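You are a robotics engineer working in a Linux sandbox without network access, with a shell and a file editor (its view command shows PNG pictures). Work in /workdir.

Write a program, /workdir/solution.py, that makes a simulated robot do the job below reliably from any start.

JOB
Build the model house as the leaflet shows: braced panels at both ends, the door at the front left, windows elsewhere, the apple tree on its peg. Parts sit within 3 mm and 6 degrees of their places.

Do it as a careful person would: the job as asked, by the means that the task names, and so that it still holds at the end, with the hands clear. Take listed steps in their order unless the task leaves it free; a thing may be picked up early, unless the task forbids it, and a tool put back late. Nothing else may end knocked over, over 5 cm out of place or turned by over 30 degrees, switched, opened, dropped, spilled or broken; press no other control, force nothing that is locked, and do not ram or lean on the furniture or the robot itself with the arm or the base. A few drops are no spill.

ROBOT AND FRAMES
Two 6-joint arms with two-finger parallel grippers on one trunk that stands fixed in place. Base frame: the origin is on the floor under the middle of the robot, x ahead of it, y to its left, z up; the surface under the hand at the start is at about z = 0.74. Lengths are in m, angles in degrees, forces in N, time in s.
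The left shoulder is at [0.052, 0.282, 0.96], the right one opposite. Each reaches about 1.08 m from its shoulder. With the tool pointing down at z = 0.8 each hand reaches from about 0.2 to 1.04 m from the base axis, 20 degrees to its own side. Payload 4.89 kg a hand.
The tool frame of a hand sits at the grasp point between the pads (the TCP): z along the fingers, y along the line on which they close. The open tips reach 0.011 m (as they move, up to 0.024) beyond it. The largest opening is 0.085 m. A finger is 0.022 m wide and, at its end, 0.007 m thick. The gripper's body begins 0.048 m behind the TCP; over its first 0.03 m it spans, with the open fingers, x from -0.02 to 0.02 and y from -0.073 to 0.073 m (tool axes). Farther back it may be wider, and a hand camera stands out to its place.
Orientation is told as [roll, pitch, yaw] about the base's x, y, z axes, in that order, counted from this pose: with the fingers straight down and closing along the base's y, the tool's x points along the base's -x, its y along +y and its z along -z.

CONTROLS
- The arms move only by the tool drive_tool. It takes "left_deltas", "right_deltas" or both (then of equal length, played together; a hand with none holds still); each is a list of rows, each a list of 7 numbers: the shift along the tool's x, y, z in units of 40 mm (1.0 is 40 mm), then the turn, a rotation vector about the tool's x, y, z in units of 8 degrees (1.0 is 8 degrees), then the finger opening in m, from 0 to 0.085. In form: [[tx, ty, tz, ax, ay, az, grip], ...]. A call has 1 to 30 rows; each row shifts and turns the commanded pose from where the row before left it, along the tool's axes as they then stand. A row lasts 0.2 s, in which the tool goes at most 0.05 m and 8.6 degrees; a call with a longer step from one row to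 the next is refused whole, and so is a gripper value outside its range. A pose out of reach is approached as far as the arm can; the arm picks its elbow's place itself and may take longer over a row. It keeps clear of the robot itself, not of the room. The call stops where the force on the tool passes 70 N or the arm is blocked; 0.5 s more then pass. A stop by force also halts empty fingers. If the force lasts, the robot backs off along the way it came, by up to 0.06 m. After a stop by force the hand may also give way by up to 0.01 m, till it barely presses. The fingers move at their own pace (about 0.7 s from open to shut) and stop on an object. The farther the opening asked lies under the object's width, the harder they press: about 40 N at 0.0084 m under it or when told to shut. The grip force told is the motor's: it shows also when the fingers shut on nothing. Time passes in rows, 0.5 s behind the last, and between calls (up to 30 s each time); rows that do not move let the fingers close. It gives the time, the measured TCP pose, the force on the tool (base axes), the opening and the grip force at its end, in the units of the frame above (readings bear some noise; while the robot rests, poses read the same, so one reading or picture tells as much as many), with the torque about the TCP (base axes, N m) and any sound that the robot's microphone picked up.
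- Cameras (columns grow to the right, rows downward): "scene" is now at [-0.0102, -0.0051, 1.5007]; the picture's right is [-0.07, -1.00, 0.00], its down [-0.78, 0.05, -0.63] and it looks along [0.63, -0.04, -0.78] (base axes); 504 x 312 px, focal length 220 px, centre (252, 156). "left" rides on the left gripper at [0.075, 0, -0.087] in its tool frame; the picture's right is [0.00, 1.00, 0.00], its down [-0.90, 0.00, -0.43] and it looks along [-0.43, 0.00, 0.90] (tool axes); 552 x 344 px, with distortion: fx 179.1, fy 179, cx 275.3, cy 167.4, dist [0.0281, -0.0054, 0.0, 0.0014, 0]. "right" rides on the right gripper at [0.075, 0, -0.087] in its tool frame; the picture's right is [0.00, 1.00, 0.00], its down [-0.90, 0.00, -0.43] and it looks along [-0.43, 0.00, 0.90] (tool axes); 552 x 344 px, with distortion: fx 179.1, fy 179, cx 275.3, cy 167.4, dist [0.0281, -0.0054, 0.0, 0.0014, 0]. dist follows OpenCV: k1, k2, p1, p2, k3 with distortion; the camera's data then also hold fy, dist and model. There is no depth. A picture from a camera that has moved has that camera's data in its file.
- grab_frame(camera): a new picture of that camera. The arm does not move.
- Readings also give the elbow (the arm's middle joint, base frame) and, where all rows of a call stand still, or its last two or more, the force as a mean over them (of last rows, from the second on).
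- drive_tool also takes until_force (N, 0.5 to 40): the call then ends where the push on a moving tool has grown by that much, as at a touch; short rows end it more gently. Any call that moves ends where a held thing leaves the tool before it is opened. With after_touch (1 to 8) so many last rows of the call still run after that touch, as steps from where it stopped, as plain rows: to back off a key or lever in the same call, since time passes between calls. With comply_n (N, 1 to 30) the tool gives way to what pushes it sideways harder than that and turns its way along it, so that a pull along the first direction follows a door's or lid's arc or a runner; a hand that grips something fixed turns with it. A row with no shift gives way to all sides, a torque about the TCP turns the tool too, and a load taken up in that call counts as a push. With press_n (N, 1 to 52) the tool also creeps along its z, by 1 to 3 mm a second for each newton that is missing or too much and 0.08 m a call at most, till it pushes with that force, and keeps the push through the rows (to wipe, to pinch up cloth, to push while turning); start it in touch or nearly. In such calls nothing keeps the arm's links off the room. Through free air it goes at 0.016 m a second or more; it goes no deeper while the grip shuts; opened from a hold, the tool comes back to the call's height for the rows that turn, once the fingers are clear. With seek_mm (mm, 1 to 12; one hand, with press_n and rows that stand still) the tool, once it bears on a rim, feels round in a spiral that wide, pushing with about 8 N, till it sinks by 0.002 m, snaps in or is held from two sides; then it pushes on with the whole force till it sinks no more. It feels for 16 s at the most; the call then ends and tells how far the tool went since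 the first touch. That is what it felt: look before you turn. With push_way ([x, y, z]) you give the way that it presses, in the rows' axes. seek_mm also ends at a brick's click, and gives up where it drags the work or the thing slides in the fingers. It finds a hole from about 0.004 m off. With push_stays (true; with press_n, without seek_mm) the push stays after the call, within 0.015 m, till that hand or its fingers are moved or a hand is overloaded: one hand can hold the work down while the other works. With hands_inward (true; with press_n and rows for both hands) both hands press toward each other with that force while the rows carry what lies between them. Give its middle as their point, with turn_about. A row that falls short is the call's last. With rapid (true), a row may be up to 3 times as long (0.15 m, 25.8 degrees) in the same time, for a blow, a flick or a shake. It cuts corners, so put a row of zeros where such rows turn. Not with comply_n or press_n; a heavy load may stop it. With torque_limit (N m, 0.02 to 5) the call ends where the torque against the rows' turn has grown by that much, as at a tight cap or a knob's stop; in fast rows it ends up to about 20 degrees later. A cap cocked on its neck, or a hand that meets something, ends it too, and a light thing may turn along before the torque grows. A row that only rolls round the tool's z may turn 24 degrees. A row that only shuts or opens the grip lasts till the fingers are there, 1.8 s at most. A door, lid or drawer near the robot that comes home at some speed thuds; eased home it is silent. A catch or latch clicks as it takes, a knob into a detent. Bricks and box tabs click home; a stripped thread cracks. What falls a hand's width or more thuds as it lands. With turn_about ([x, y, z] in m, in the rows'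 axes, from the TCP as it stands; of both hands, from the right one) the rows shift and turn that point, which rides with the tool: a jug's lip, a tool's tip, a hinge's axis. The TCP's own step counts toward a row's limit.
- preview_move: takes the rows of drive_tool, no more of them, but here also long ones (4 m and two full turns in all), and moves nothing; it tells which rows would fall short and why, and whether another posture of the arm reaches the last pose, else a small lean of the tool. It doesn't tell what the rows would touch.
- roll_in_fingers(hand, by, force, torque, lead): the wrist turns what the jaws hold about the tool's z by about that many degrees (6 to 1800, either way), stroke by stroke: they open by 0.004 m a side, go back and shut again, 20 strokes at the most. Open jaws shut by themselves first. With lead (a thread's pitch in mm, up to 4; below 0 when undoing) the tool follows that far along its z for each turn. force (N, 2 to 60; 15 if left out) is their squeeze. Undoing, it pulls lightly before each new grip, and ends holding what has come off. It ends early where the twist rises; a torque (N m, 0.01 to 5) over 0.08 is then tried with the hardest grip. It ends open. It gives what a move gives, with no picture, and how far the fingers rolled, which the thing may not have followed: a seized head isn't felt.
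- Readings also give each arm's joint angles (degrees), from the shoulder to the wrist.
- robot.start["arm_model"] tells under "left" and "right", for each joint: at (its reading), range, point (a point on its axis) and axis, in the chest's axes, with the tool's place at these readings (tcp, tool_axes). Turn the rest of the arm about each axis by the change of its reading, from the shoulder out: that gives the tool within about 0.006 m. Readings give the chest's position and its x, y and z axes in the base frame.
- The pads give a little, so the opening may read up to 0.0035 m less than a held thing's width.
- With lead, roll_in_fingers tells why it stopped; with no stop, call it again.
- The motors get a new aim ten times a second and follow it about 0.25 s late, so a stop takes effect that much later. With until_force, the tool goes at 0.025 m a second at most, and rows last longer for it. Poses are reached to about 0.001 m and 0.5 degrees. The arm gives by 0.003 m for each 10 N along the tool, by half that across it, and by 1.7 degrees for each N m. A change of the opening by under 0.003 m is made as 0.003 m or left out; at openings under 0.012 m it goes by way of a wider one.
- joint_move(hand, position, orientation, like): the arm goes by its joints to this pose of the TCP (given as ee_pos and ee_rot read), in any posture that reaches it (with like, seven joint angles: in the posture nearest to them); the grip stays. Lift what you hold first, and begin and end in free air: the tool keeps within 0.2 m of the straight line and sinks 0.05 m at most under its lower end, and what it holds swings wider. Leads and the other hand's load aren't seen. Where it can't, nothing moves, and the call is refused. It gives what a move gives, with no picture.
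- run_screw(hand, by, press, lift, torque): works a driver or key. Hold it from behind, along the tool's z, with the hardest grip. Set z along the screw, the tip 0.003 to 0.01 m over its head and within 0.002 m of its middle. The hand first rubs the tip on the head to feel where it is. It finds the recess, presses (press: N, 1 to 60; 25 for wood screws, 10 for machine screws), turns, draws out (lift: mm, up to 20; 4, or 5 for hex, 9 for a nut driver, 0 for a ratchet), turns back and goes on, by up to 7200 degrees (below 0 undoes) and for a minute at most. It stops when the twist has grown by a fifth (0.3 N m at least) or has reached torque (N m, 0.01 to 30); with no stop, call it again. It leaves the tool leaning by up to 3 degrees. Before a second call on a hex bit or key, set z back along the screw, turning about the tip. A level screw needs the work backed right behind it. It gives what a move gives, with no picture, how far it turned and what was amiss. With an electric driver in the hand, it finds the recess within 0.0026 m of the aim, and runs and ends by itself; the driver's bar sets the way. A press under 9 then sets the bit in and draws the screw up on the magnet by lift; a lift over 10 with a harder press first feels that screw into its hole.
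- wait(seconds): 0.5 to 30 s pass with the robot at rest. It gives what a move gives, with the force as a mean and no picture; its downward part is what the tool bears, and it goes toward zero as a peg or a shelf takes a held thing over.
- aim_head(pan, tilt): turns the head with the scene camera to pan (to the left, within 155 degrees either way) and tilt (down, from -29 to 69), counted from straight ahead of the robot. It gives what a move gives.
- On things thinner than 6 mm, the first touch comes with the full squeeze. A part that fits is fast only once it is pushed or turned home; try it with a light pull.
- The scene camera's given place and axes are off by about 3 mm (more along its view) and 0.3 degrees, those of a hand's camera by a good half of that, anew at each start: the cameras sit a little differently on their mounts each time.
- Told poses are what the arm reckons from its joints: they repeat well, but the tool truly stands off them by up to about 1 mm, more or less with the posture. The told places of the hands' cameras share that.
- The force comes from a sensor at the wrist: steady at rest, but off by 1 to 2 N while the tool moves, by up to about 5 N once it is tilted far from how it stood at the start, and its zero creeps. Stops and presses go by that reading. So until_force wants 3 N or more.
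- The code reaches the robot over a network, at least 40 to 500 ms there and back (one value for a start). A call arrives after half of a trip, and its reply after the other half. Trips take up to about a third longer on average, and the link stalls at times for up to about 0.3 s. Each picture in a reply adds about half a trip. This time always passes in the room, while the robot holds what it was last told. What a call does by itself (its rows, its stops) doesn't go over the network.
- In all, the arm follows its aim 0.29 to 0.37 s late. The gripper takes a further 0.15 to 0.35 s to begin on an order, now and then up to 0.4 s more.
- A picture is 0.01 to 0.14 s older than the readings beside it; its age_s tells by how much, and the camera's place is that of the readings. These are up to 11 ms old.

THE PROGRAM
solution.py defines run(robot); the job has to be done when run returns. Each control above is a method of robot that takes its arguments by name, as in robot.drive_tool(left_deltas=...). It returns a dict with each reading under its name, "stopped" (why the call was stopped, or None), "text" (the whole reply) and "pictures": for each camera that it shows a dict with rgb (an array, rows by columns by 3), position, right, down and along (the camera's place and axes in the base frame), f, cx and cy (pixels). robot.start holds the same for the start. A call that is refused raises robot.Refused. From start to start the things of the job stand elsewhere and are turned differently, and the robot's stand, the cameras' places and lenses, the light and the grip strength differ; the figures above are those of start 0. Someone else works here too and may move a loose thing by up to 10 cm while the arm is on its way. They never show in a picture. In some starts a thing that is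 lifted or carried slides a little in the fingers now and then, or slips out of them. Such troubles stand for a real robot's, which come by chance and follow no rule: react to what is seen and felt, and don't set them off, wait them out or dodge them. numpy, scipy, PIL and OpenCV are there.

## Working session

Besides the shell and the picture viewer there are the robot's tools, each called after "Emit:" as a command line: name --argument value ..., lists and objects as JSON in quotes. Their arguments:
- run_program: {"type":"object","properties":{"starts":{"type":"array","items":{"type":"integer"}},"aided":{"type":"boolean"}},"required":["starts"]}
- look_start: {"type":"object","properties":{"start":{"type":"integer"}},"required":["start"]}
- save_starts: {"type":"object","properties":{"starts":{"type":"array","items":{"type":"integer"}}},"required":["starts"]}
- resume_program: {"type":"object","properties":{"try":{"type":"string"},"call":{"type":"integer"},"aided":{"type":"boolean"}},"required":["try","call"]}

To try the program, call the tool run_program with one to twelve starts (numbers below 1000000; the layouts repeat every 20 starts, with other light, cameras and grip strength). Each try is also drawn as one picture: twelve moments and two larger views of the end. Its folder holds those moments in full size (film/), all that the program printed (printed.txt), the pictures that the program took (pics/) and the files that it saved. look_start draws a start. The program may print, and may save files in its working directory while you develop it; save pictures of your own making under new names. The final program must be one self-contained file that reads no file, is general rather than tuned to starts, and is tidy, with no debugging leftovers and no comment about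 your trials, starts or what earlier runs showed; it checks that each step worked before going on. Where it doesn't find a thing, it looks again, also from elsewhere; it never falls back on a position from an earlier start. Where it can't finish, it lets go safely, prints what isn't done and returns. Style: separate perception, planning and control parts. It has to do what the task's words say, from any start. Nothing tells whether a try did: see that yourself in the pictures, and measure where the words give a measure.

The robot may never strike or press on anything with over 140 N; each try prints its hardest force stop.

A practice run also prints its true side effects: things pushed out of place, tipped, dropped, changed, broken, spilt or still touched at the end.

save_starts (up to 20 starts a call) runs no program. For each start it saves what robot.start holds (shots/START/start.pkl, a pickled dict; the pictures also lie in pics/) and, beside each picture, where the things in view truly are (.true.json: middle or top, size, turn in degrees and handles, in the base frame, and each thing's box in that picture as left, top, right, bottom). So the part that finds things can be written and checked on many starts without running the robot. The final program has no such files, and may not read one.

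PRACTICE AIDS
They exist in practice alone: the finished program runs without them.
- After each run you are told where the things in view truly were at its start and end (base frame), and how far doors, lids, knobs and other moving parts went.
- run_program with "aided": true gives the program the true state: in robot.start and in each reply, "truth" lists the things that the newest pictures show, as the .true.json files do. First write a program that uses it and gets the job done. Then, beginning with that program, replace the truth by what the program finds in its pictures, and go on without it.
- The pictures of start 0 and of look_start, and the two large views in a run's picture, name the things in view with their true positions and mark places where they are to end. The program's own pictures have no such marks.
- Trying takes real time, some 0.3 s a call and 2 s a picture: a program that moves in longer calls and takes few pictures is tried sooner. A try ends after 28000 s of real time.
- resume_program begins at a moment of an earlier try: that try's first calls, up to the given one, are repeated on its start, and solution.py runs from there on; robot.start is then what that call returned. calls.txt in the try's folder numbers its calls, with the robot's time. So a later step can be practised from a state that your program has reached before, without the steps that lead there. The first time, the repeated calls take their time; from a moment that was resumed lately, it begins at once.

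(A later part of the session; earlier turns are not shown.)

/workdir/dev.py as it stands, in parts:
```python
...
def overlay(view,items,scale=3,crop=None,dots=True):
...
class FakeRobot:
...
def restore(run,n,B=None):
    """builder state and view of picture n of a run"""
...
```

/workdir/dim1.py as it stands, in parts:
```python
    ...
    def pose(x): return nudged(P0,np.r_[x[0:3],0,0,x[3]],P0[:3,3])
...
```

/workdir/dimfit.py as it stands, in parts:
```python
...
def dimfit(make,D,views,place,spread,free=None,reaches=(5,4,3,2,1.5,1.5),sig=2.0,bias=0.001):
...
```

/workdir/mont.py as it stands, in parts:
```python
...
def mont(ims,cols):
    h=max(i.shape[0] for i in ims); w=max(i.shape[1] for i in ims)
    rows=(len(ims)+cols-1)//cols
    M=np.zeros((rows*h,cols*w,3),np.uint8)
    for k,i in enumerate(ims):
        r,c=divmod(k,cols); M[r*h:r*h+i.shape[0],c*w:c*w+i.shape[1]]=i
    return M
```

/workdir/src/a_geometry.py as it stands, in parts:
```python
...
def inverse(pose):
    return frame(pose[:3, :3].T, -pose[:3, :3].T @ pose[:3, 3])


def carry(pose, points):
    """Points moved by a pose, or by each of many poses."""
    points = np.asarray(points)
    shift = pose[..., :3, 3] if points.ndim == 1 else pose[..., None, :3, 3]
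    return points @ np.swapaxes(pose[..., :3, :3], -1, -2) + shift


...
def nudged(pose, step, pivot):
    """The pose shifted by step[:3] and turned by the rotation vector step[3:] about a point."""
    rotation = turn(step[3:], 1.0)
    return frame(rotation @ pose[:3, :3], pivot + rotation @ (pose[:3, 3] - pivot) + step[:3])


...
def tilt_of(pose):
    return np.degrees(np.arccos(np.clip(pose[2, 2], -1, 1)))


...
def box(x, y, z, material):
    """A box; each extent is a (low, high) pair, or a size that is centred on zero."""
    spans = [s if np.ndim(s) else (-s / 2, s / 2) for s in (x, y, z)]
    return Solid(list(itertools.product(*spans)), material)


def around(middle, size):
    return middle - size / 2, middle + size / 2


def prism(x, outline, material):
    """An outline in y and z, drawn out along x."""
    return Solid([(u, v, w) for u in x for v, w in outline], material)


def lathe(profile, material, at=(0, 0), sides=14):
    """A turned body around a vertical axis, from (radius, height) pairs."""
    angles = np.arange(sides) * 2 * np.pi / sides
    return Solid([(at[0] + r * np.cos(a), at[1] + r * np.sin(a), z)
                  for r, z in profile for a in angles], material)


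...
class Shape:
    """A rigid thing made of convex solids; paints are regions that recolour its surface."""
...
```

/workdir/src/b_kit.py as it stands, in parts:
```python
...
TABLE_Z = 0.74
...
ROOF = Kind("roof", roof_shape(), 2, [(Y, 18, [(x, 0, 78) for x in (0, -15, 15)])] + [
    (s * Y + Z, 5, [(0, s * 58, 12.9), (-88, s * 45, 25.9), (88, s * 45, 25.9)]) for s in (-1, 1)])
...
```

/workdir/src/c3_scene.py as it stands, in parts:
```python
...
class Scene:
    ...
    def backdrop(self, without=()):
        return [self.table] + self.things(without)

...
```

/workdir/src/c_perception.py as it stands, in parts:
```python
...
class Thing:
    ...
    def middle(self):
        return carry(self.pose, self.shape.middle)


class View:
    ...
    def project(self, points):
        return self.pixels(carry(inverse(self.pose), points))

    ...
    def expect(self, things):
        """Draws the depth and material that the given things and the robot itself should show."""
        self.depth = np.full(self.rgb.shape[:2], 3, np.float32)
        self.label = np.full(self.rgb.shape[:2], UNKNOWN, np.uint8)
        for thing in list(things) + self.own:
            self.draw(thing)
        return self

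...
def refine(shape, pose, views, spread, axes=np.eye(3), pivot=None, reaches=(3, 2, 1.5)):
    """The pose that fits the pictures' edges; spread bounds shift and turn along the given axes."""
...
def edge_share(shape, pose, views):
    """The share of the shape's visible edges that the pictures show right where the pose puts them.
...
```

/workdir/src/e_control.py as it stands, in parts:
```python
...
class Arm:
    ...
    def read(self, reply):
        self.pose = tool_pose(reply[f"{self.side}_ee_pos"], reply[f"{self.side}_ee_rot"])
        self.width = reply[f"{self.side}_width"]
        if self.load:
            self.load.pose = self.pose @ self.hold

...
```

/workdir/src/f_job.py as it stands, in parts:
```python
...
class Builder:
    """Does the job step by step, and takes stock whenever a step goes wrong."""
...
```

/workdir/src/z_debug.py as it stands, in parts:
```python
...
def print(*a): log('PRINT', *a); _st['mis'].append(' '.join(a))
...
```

```bash
cd /workdir; awk '$1>=1450 && $1<=1750' runs/015_start16/log.txt | cut -c1-190; cat mont.py; cat dev.py
```

```text
1452.9 FORCED DROP roof 11 16 (581.3 -31.0 926.0 y15.4 t0.2)
1458.9 PRINT Looking again: the roof slipped out of the fingers.
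1494.2 locate roof True p173 (571.6 65.9 808.4 y7.8 t136.1) [3.56 4.38] e0.83  7s
1494.2   follow base True p173 d[-0.2 -0.9 0.0|0.0 0.0 0.1] [1.53 1.82] e0.93 TRUE [0.1 0.1 0. ] y0 t0
1494.2   follow rack True p173 d[0.0 -0.0 0.0|0.0 0.0 0.0] [2.33 2.58] e0.93 
1494.2   follow gable False p173 d[0.0 0.0 0.0|0.0 0.0 0.0] [-1.76  3.21] e0.32 TRUE [152.4 -10.5  -0.3] y1 t0
1494.2 locate gable True p173 (314.8 -49.8 772.5 y166.5 t117.6) [2.1  3.03] e0.93 TRUE [1.1 0.7 0.6] y-84 t117 5s
1536.6 locate roof True p177 (571.4 66.4 809.2 y-171.1 t136.4) [4.06 4.56] e0.75  6s
1536.6   follow base True p177 d[-0.2 0.8 0.0|0.0 0.0 -0.1] [1.45 1.83] e0.86 TRUE [ 0.2 -0.6  0. ] y0 t0
1536.6   follow rack True p177 d[0.1 0.3 0.0|0.0 0.0 0.0] [1.6  1.81] e0.88 
1581.3 locate gable True p181 (315.6 -49.4 773.0 y-12.8 t117.2) [3.88 4.62] e0.94 TRUE [ 0.2  0.3 -0.1] y-85 t117 5s
1581.3   follow base True p181 d[0.8 -0.1 0.0|0.0 0.0 0.3] [1.17 1.32] e0.91 TRUE [-0.6 -0.6  0. ] y-0 t0
1581.3   follow rack True p181 d[0.8 0.6 0.0|0.0 0.0 0.1] [0.58 0.68] e0.96 
1581.3 DO shift (460.0 280.0 740.0 y180.0 t0.0) roof right g[ 0. 64.  7.] w5 lean 1>68 left g[ 0.  0. 92.] w18 lean 68>0 p181 real 1300
1600.3   follow roof True p183 d[0.9 -0.4 -1.1|-0.2 -0.1 -0.2] [1.95 2.19] e0.72 
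1610.4 PRINT Looking again: the fingers did not close on the roof as planned.
1641.1   follow base True p187 d[-0.8 0.0 0.0|0.0 0.0 -0.3] [1.45 1.77] e0.82 TRUE [ 0.2 -0.6  0. ] y0 t0
1641.1   follow rack True p187 d[-1.0 -1.6 0.0|0.0 0.0 0.5] [0.18 0.21] e0.85 
1641.1   follow roof True p187 d[-0.2 2.3 2.2|-0.1 0.0 0.0] [4.25 4.58] e0.72 
1641.1 DO shift (460.0 280.0 740.0 y0.0 t0.0) roof right g[ 0. 64.  7.] w5 lean 1>68 left g[ 0.  0. 96.] w18 lean 68>0 p187 real 1341
1666.9   follow roof True p189 d[-0.7 -0.7 -0.4|0.3 0.1 0.0] [1.99 2.18] e0.70 
1677.2 PRINT Looking again: the fingers did not close on the roof as planned.
1708.2   follow base True p193 d[0.1 0.2 0.0|0.0 0.0 0.1] [1.48 1.79] e0.82 TRUE [ 0.1 -0.8  0. ] y0 t0
1708.2   follow rack True p193 d[0.2 0.4 0.0|0.0 0.0 -0.2] [0.17 0.21] e0.88 
1708.2   follow roof True p193 d[0.2 2.8 1.8|-0.5 0.0 0.3] [4.22 4.56] e0.72 
1708.2 DO shift (460.0 280.0 740.0 y180.0 t0.0) roof right g[ 0. 68.  3.] w5 lean 1>68 left g[ 0.  0. 96.] w18 lean 68>0 p193 real 1387
1736.1   follow roof True p195 d[0.2 -1.6 0.1|0.5 -0.1 -0.5] [1.92 2.03] e0.79 
1746.4 PRINT Looking again: the fingers did not close on the roof as planned.
import cv2,numpy as np,sys
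def mont(ims,cols):
    h=max(i.shape[0] for i in ims); w=max(i.shape[1] for i in ims)
    rows=(len(ims)+cols-1)//cols
    M=np.zeros((rows*h,cols*w,3),np.uint8)
    for k,i in enumerate(ims):
        r,c=divmod(k,cols); M[r*h:r*h+i.shape[0],c*w:c*w+i.shape[1]]=i
    return M
import glob,json,pickle,time,sys
FILES=sorted(glob.glob('/workdir/src/[a-y]*.py'),key=lambda f:(f.split('/')[-1][0],f.split('/')[-1][1]!='_',f))
for _f in FILES: exec(compile(open(_f).read(),_f,'exec'))
from mont import mont
np.set_printoptions(precision=2,suppress=True,linewidth=170)
def loadpic(base):
    p=json.load(open(base+'.json')); p['rgb']=cv2.imread(base+'.png')[:,:,::-1]; return p
_a=unit(np.array([-0.43,0,0.903])); CAMT=frame(np.array([[0,1,0],np.cross(_a,[0,1,0]),_a]).T,(0.075,0,-0.087))
def overlay(view,items,scale=3,crop=None,dots=True):
    im=cv2.resize(np.clip(view.rgb,0,255).astype(np.uint8)[:,:,::-1],None,fx=scale,fy=scale,interpolation=cv2.INTER_CUBIC)
    for shape,pose in items:
        placed=inverse(view.pose)@pose
        pts,n,found,w=trace_edges(view,shape,placed,1.5)
        px=view.pixels(carry(placed,pts))
        for p,f,ww,nn in zip(px,found,w,n):
            c=(0,255,0) if ww>0 and abs((p-f)@nn)<0.7 else (0,0,255)
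            if dots: cv2.circle(im,tuple(np.rint(((p+.5)*scale-.5)*16).astype(int)),12,c,-1,cv2.LINE_AA,4)
    if crop:
        c=np.mean([view.project(carry(p,s.middle)) for s,p in items],0)
        x,y=np.clip(c-crop/2,0,view.size-crop).astype(int); im=im[y*scale:(y+crop)*scale,x*scale:(x+crop)*scale]
    return im
def V(path,mount=np.eye(4),w=None):
    p=loadpic('/workdir/runs/'+path); v=View(p,mount,[]); v.w=p.get('w',0.085) if w is None else w; v.p=p
    v.own=[Thing(hand_at(v.w),v.told@inverse(CAMT))]; return v
PAL=np.array([(220,170,130),(20,50,100),(170,235,250),(90,170,230),(40,160,170),(40,170,40),(170,170,190),(80,70,60),(40,70,200),(200,80,0),(200,50,160),(0,0,0),(255,255,255),(128,0,128)],np.uint8)
def truth(s,cam='scene'): return json.load(open(f'/workdir/shots/{s%20}/pics/000_{cam}.true.json'))['things']

class FakeRobot:
    def __init__(s,n=0): s.start=pickle.load(open(f'/workdir/shots/{n%20}/start.pkl','rb'))
def restore(run,n,B=None):
    """builder state and view of picture n of a run"""
    d=glob.glob(f'/workdir/runs/{run}*')[0]; p=pickle.load(open(f'{d}/p{n:03d}.pkl','rb')); p['rgb']=cv2.imread(f'{d}/p{n:03d}.png')[:,:,::-1]; st=p['state']
    arms=st['arms']; i=0 if p['side']=='right' else 1
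    v=View(p,arms[i][2],[Thing(hand_at(a[1]),a[0]) for a in (arms[i],arms[1-i])]); v.state=st; v.arm=i
    if B is not None:
        s=B.scene
        for t,q in zip([s.leaflet,s.base,s.rack]+s.parts,st['poses']): t.pose=q
        if st['table']: s.table=Thing(Shape([box(*(2000*st['table'][1][:2]),(-30,0),TABLE)]),st['table'][0])
        s.seated={SEATS[k]:s.parts[j] for k,j in st['seated'].items()}; s.racked={k:s.parts[j] for k,j in st['racked'].items()}
        for a,(pose,w,m,h,l) in zip(B.hands.arms,arms): a.pose,a.width,a.mount,a.hold,a.load=pose,w,m,h,(None if l is None else s.parts[l])
    return v
```

```bash
cd /workdir; cat > v/t16.py <<'E'
exec(open('/workdir/dev.py').read())
B=Builder(FakeRobot(16)); ims=[]
for n in (184,185,186,187,188,189):
    v=restore('015_start16',n,B); s=B.scene
    roof=[p for p in s.parts if p.kind is ROOF][0]
    v.expect(s.backdrop([roof])); ims.append(overlay(v,[(roof.shape,roof.pose)],scale=3,crop=200))
cv2.imwrite('/workdir/v/o.png',mont(ims,3))
E
cp v/t16.py t_16.py; python t_16.py; grep -n "" runs/015_start16/calls.txt | awk -F: '$1>640 && $1<720' | cut -c1-200 | head -60
```

```text
641:641 1826.2 s drive_tool
642:642 1828.7 s drive_tool
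643:643 1835.4 s drive_tool
644:644 1836.7 s drive_tool
645:645 1837.2 s grab_frame
646:646 1841.5 s drive_tool
647:647 1841.9 s grab_frame
648:648 1843.6 s drive_tool
649:649 1846.5 s drive_tool
650:650 1848.4 s drive_tool
651:651 1855.6 s drive_tool
652:652 1857.1 s drive_tool
653:653 1857.5 s grab_frame
654:654 1864.9 s drive_tool
655:655 1866.4 s drive_tool
656:656 1867.7 s drive_tool
657:657 1868.1 s grab_frame
658:658 1869.7 s drive_tool
659:659 1872.4 s drive_tool
660:660 1874.1 s drive_tool
661:661 1875.8 s drive_tool
662:662 1877.5 s drive_tool
663:663 1883.4 s drive_tool
664:664 1884.9 s drive_tool
665:665 1891.1 s drive_tool
666:666 1891.5 s grab_frame
667:667 1895.2 s drive_tool
668:668 1896.9 s drive_tool
669:669 1898.4 s drive_tool
670:670 1898.8 s grab_frame
671:671 1906.6 s drive_tool
672:672 1907.9 s drive_tool
673:673 1909.2 s drive_tool
674:674 1914.9 s drive_tool
675:675 1915.3 s grab_frame
676:676 1920.3 s drive_tool
677:677 1920.7 s grab_frame
678:678 1925.1 s drive_tool
679:679 1925.5 s grab_frame
680:680 1927.3 s drive_tool
681:681 1930.4 s drive_tool
682:682 1932.3 s drive_tool
683:683 1937.3 s drive_tool
684:684 1937.7 s grab_frame
685:685 1940.2 s drive_tool
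686:686 1942.5 s drive_tool
687:687 1944.2 s drive_tool
688:688 1945.7 s drive_tool
689:689 1946.0 s grab_frame
690:690 1950.8 s drive_tool
691:691 1951.2 s grab_frame
692:692 1955.6 s drive_tool
693:693 1956.0 s grab_frame
694:694 1957.8 s drive_tool
695:695 1960.5 s drive_tool
696:696 1962.2 s drive_tool
697:697 1963.9 s drive_tool
698:698 1965.4 s drive_tool
699:699 1972.3 s drive_tool
700:700 1979.7 s drive_tool
```

View /workdir/v/o.png

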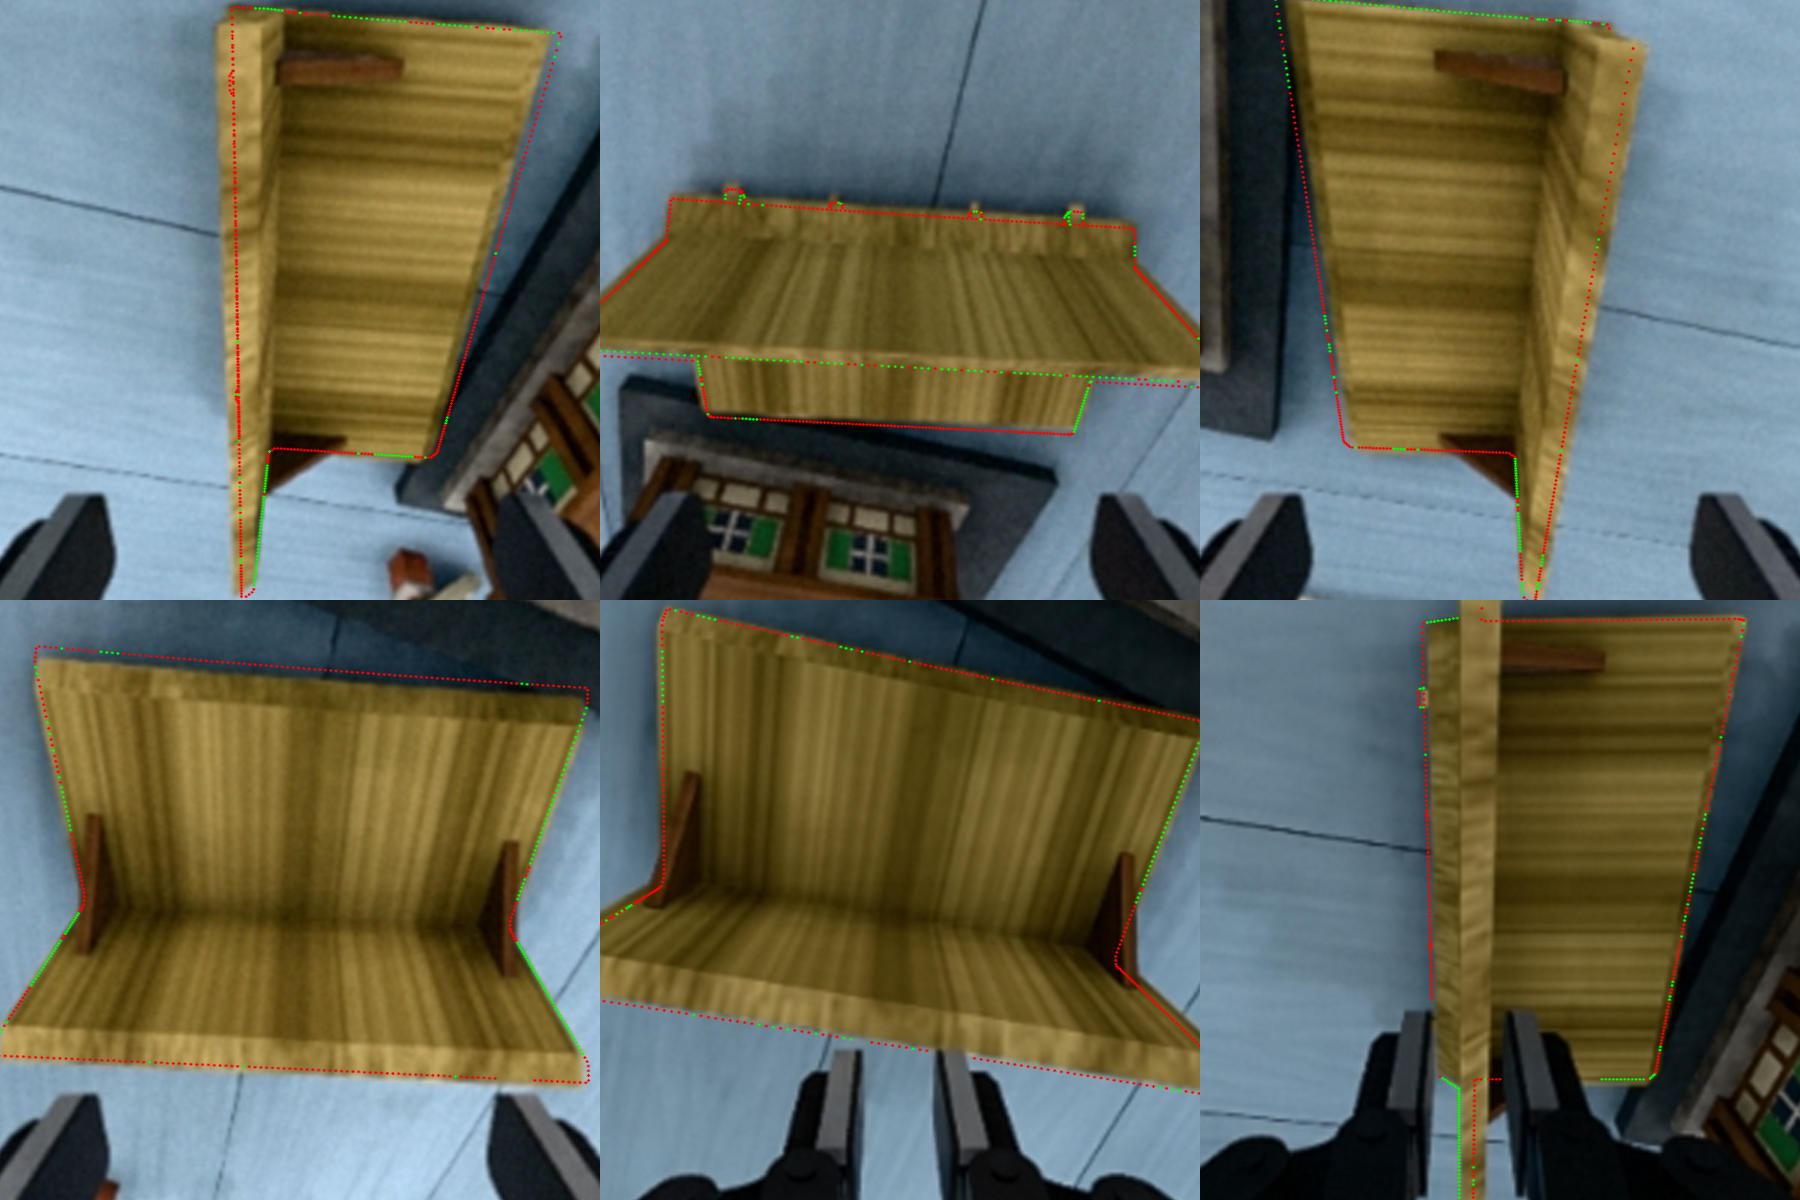

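```bash
cd /workdir; cat > t_16.py <<'E'
exec(open('/workdir/dev.py').read())
B=Builder(FakeRobot(16)); ims=[]
for n in range(170,200):
    v=restore('015_start16',n,B); s=B.scene
    roof=[p for p in s.parts if p.kind is ROOF][0]
    if roof.pose is not None: print(n, carry(inverse(roof.pose),v.pose[:3,3])*1000, v.project(roof.middle()))
    ims.append(cv2.putText(cv2.resize(v.rgb.astype(np.uint8)[:,:,::-1],None,fx=.65,fy=.65,interpolation=cv2.INTER_AREA),str(n),(5,20),0,0.7,(0,0,255),2))
cv2.imwrite('/workdir/v/o.png',mont(ims,5))
E
python t_16.py
```

```text
178 [ 254.87  113.47 -129.13] [615.7  -51.75]
179 [ 345.47   47.42 -191.34] [342.36 238.83]
180 [ 255.13   -9.63 -261.42] [128.7 196.9]
181 [ 165.93   47.82 -192.08] [ -35.62 -145.35]
182 [  10.41  113.95 -148.85] [274.51 134.24]
183 [ 74.57 163.41 -95.9 ] [263.49 148.24]
184 [-110.7   157.52 -107.6 ] [273.92 131.3 ]
185 [  5.93 232.28 -37.11] [274.16 131.45]
186 [ 108.42  148.95 -117.31] [274.19 131.8 ]
187 [  -7.38   73.35 -188.05] [275.2  131.23]
188 [ -15.48  115.21 -148.56] [279.23 134.41]
189 [-75.3  166.27 -91.71] [289.94 147.88]
190 [-110.56  159.37 -107.63] [275.13 131.69]
191 [  6.98 231.71 -36.38] [273.72 131.48]
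192 [ 108.55  148.63 -117.22] [273.61 131.41]
193 [  -7.35   74.41 -188.47] [274.51 130.56]
194 [ 15.42 220.13 -43.65] [274.32 159.09]
195 [ 75.38 161.91 -96.45] [264.01 148.63]
196 [-110.53  156.98 -106.93] [274.46 131.02]
197 [  5.57 232.41 -37.18] [273.89 131.47]
198 [ 108.64  147.58 -118.74] [273.63 131.17]
199 [  -8.27   73.98 -188.53] [274.2  130.39]
```

View /workdir/v/o.png

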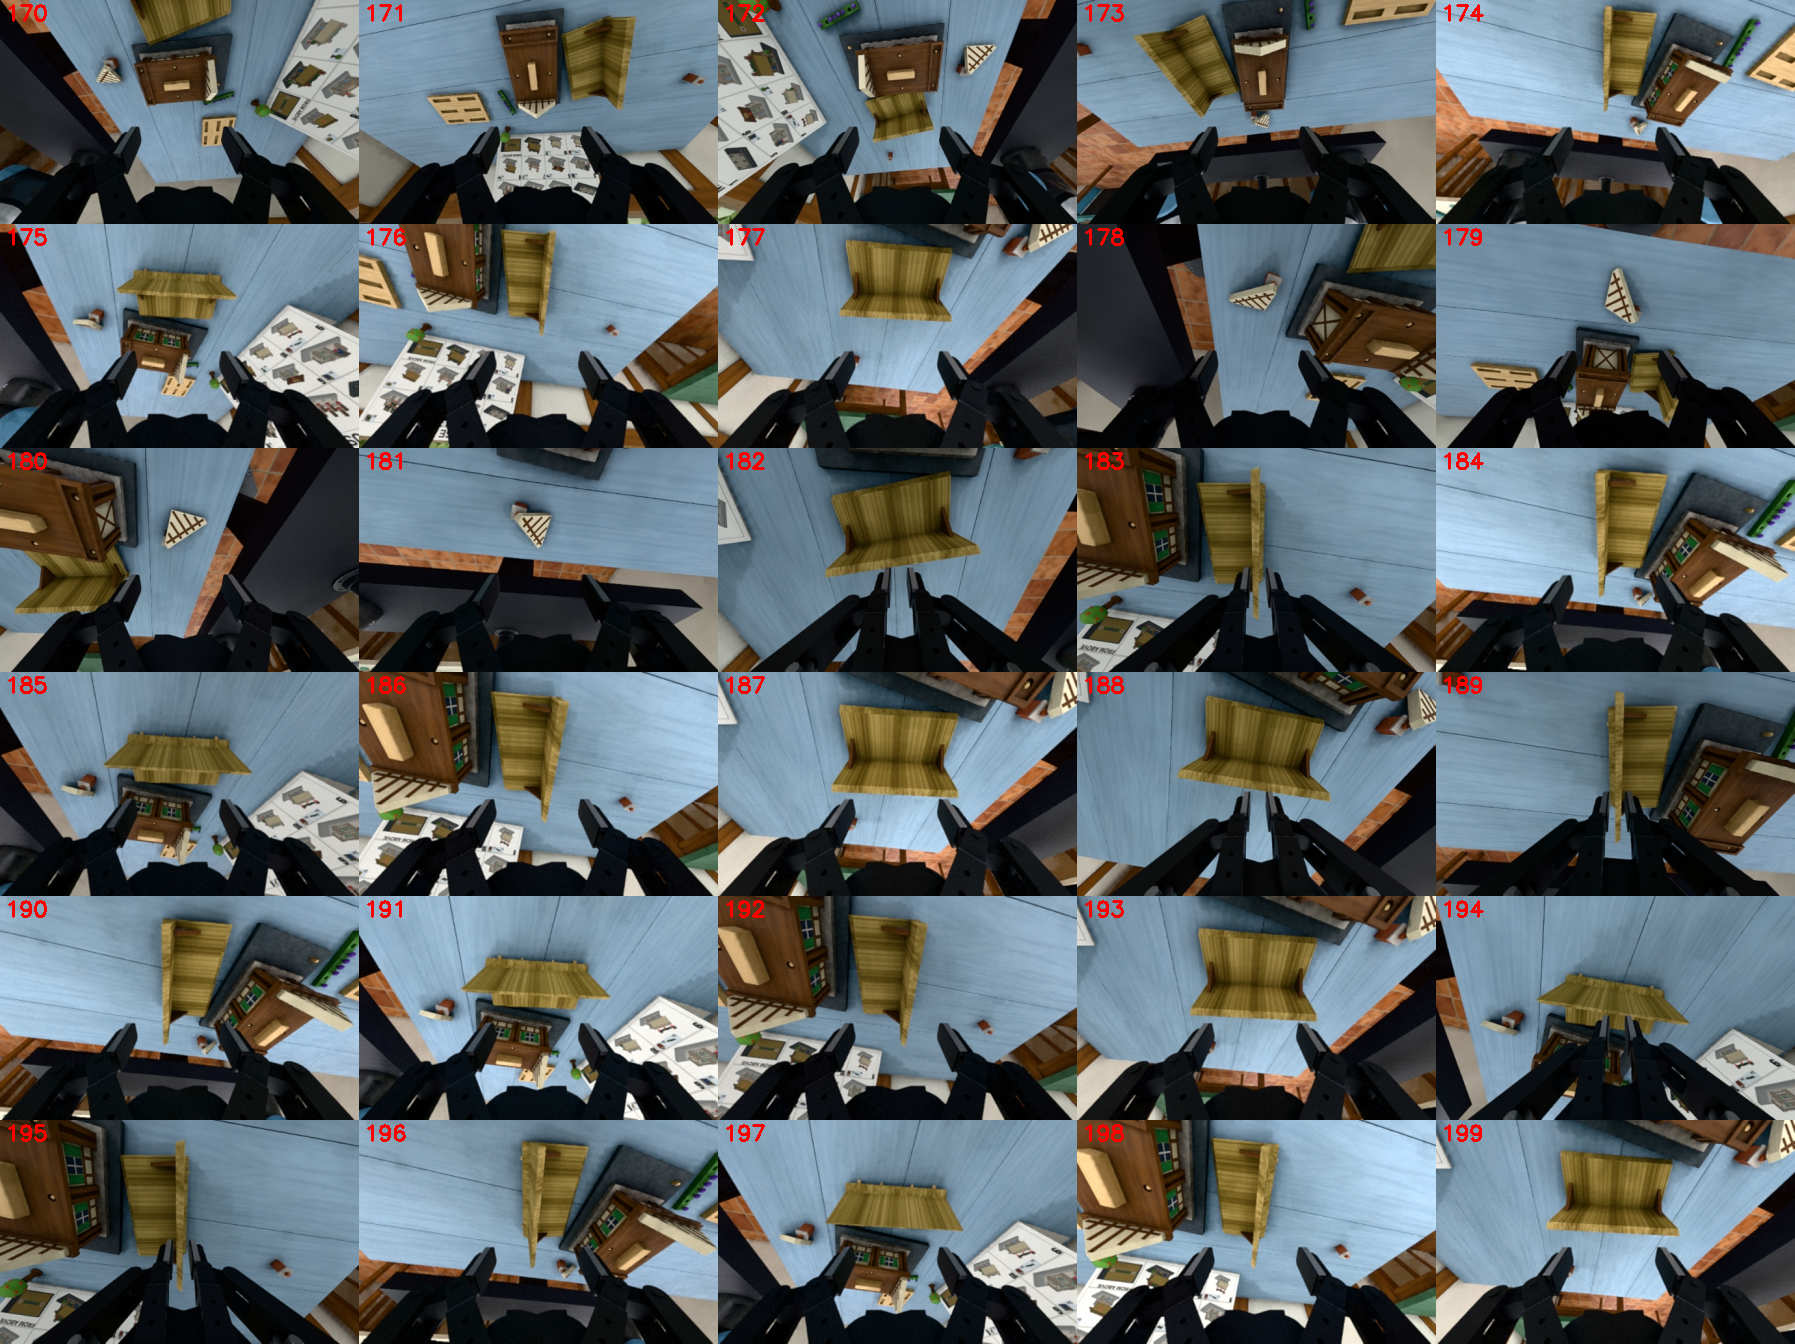

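```bash
cd /workdir; cat dimfit.py | head -60; cat t_roof2.py | head -40
cat > t_16.py <<'E'
exec(open('/workdir/dev.py').read())
ims=[]
for n,(x,y) in ((183,(240,0)),(189,(240,0)),(182,(140,110)),(186,(240,110)),(184,(200,10)),(185,(140,70))):
    im=cv2.imread('runs/015_start16/p%03d.png'%n)[y:y+110,x:x+110]; ims.append(cv2.resize(im,None,fx=5,fy=5,interpolation=cv2.INTER_CUBIC))
cv2.imwrite('/workdir/v/o.png',mont(ims,3))
E
python t_16.py
```

```text
from dev import *
from scipy.spatial import cKDTree
def displace(sh,sh2,pts):
    P,A=sh.outline[:2]; i=cKDTree(P).query(pts)[1]; a=A[i]; n1=sh.outline[2][i]+sh.outline[3][i]
    Q,Bq=sh2.outline[:2]; n2=sh2.outline[2]+sh2.outline[3]
    j=cKDTree(np.hstack([Q,n2*.004])).query(np.hstack([pts,n1*.004]),k=6)[1]
    d=Q[j]-pts[:,None]; d-=np.sum(d*Bq[j],2,keepdims=True)*Bq[j]
    bad=np.abs(np.sum(Bq[j]*a[:,None],2))<.98; k=(np.linalg.norm(d,axis=2)+bad+np.linalg.norm(n2[j]-n1[:,None],axis=2)*.01).argmin(1)
    d=d[np.arange(len(pts)),k]; d[np.linalg.norm(d,axis=1)>.0005]=0; return d
def dimfit(make,D,views,place,spread,free=None,reaches=(5,4,3,2,1.5,1.5),sig=2.0,bias=0.001):
    D=dict(D); D0=dict(D); free=list(D) if free is None else free; spread=np.asarray(spread,float); x=np.zeros(len(spread)); b=0.
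    for reach in reaches:
        sh=make(**D); PL=place(x*spread); T=[trace_edges(v,sh,p,reach) for v,p in zip(views,PL)]; w=np.concatenate([t[3] for t in T])
        def mis(PL,dis=None): return np.concatenate([np.sum(t[1]*(v.pixels(carry(p,t[0]+(0 if dis is None else dis[i])))-t[2]),1) for i,(v,p,t) in enumerate(zip(views,PL,T))])
        sg=np.concatenate([np.sign(v.sample((t[2]+1.5*t[1])[None]).sum(2)[0]-v.sample((t[2]-1.5*t[1])[None]).sum(2)[0]) if len(t[0]) else np.zeros(0) for v,t in zip(views,T)])
        m=mis(PL); J=[(mis(place((x+.01*e)*spread))-m)/.01 for e in np.eye(len(x))]
        for k in free:
            s2=make(**dict(D,**{k:D[k]+.1})); J.append((mis(PL,[displace(sh,s2,t[0]) if len(t[0]) else 0 for t in T])-m)/.1*sig)
        J.append(sg*bias); m=m+sg*bias*b
        J=np.array(J).T; cur=np.r_[x,[(D[k]-D0[k])/sig for k in free],b]; st=np.zeros(len(cur))
        for sc in (.6,.4,.3,.25,.25):
            tr=w/(1+((m+J@st)/(sc*reach))**2)**2/.25; H=J.T@(tr[:,None]*J)+np.eye(len(cur)); st=-np.linalg.solve(H,J.T@(tr*m)+cur)
        x+=st[:len(x)]; b+=st[-1]
        for k,s in zip(free,st[len(x):]): D[k]+=s*sig
    sd=np.sqrt(np.diag(np.linalg.inv(H)))[len(x):]*sig; r=(m+J@st)[w>0]
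    print(' '.join('%s=%.2f(%.2f)'%(k,D[k],s) for k,s in zip(free,sd)),'bias %.3f mad %.3f n %d good %.2f'%(b*bias,np.median(np.abs(r)),len(r),(np.abs(r)<.7).sum()/len(w)))
    return x*spread,D
from t_rev import *
def setup(run,ns):
    B=Builder(FakeRobot(0)); restore(run,ns[0],B); s=B.scene; V=[restore(run,n) for n in ns]
    for k in (15,16,17,18): s.parts[k].pose=None
    [v.expect(s.backdrop()) for v in V]; return s,V
s,V=setup('011_start0',range(147,151)); sh=ROOF.shape
p=find_fallen(sh,V,s.table,s.relief(),np.random.default_rng(0))
s,V=setup('011_start0',range(143,147))
print([np.array(judge(sh,p,[v],patches=1500)) for v in V],edge_share(sh,p,V), s.relief().clearance(carry(p,sh.cloud)))
ims=[overlay(v,[(sh,p)],1,None) for v in V[1:]]
s,V=setup('011_start1',range(127,131))
ims+=[np.uint8(v.rgb[:,:,::-1]) for v in V[:3]]
cv2.imwrite('v/a.png',mont(ims,2))
```

View /workdir/v/o.png

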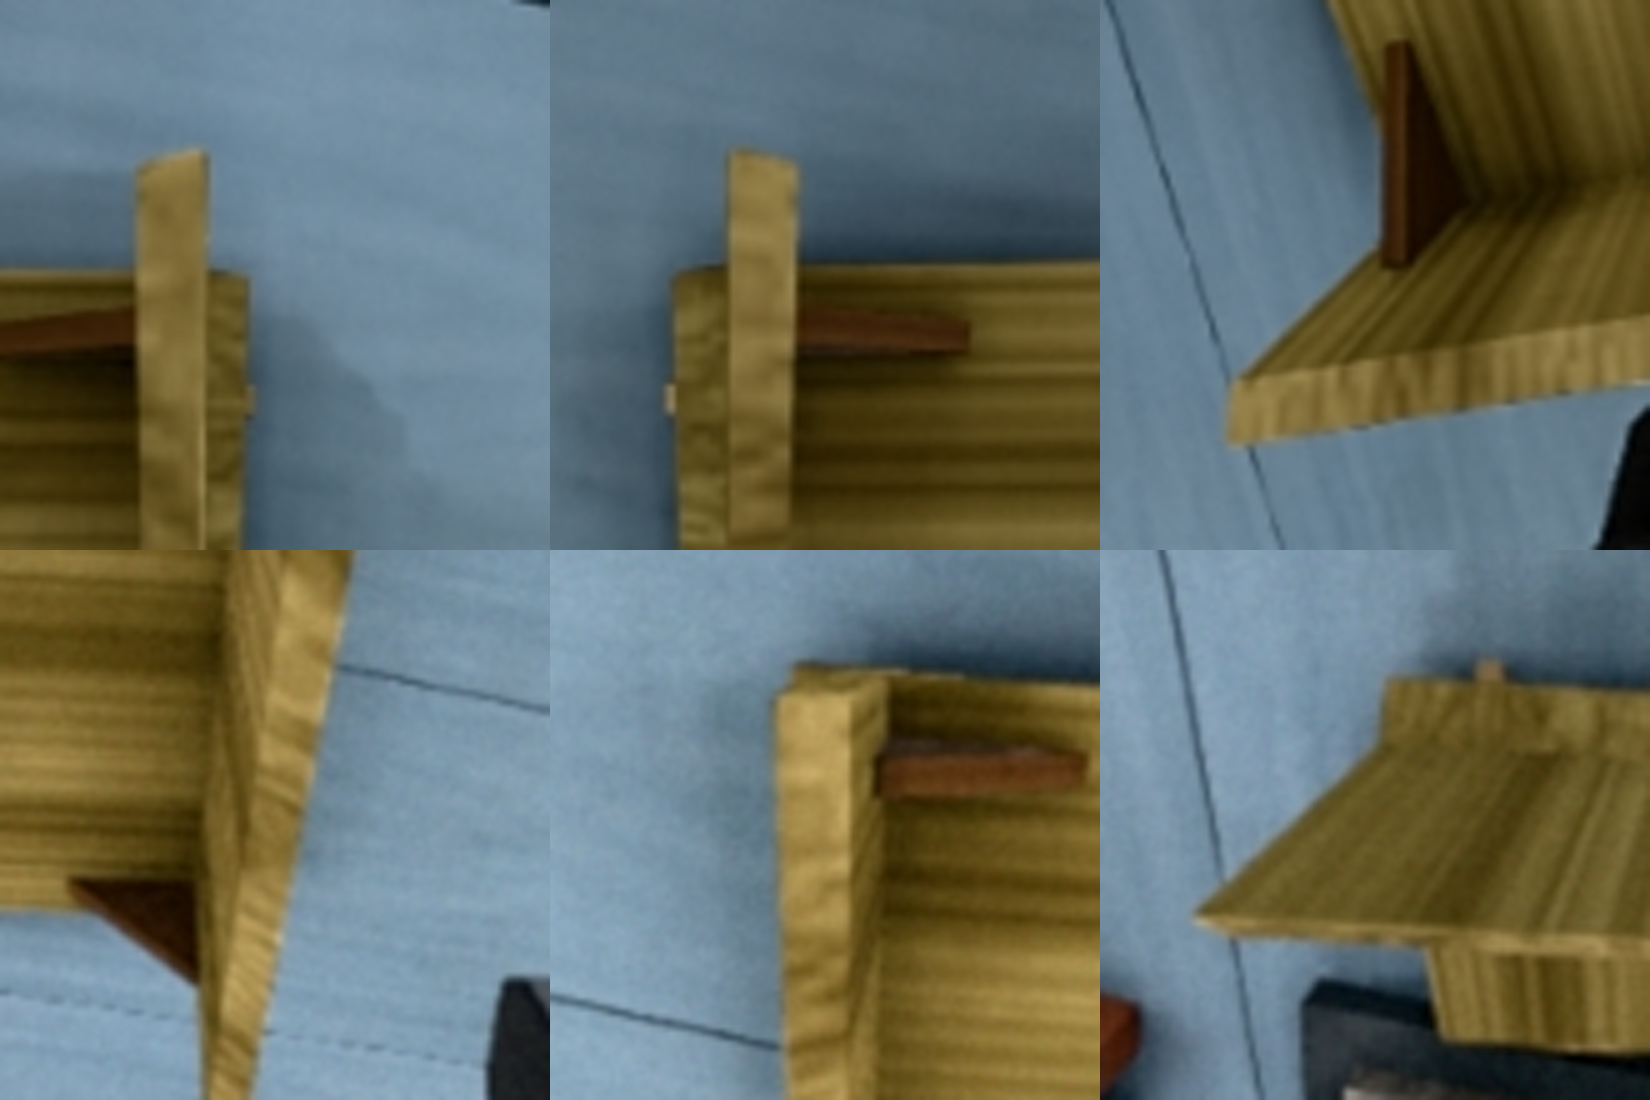

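```bash
cd /workdir; cat > t_16.py <<'E'
from dimfit import *
def make(H=74.3,Yo=74.3,Yi=61.5,Hi=61.5,L=102.5,W=17.8,T=84.5,gx=88.,gw=5.,gz=36.,gy=24.):
    slopes = [prism((-L, L), [(s * Yo, 0), (s * Yi, 0), (0, Hi), (0, H)], THATCH) for s in (-1, 1)]
    pegs = [box(around(x, 6.6), 6.6, (T, 94), WOOD) for x in (-78, 78)]
    pegs += [lathe([(2.9, T), (2.9, 91.5)], WOOD, (x, 0)) for x in (-32.2, 32.2)]
    g=[prism(around(s*gx,gw),[(-(Hi-gz)*Yi/Hi-1,gz),((Hi-gz)*Yi/Hi+1,gz),(0,Hi+1)],TIMBER) for s in (-1,1)]
    return Shape(slopes + [box(2*L, W, (65, T), THATCH)] + pegs+g)
D=dict(H=74.3,Yo=74.3,Yi=61.5,Hi=61.5,L=102.5,W=17.8,T=84.5,gx=88.,gw=5.,gz=36.)
for ns in (range(184,190),range(190,196),range(174,178)):
    B=Builder(FakeRobot(16)); VV=[restore('015_start16',n) for n in ns]; restore('015_start16',max(ns[0],178),B); s=B.scene
    roof=[p for p in s.parts if p.kind is ROOF][0]; pose=roof.pose
    for v in VV: v.expect(s.backdrop([roof]))
    pose=refine(make(**D),pose,VV,[.003]*3+[3]*3,reaches=(6,5,4,3,2))
    piv=carry(pose,ROOF.shape.middle)
    place=lambda x:[inverse(v.pose)@nudged(pose,x,piv) for v in VV]
    x,D2=dimfit(make,D,VV,place,[.003]*3+[3]*3,sig=3.)
    pose=nudged(pose,x,piv); sh=make(**D2)
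    print('lowest',(carry(pose,sh.corners)[:,2].min()-TABLE_Z)*1000, tilt_of(pose), edge_share(sh,pose,VV))
    if ns[0]==184: cv2.imwrite('/workdir/v/o.png',mont([overlay(v,[(sh,pose)],scale=3,crop=200) for v in VV],3))
E
python t_16.py
```

```text
H=74.44(0.24) Yo=74.01(0.06) Yi=60.75(0.12) Hi=62.97(0.27) L=102.80(0.04) W=15.22(0.51) T=84.43(0.19) gx=89.24(0.07) gw=6.05(0.13) gz=29.65(0.16) bias 0.000 mad 0.264 n 2803 good 0.83
lowest -1.2667381672351041 136.4725421606731 0.8696718339238787
H=73.62(0.23) Yo=74.02(0.05) Yi=60.62(0.13) Hi=63.34(0.34) L=102.62(0.04) W=16.57(0.44) T=82.65(0.19) gx=89.17(0.07) gw=5.95(0.12) gz=29.81(0.15) bias 0.000 mad 0.290 n 2861 good 0.78
lowest -0.8724741968182403 136.38340359367808 0.8069416865628307
H=74.07(0.26) Yo=73.79(0.09) Yi=61.30(0.21) Hi=62.44(0.31) L=102.70(0.05) W=17.68(0.62) T=83.58(0.27) gx=89.07(0.06) gw=5.93(0.11) gz=29.82(0.21) bias 0.000 mad 0.157 n 2095 good 0.89
lowest -1.1291487844429238 136.6065589790171 0.8960680682944359
```

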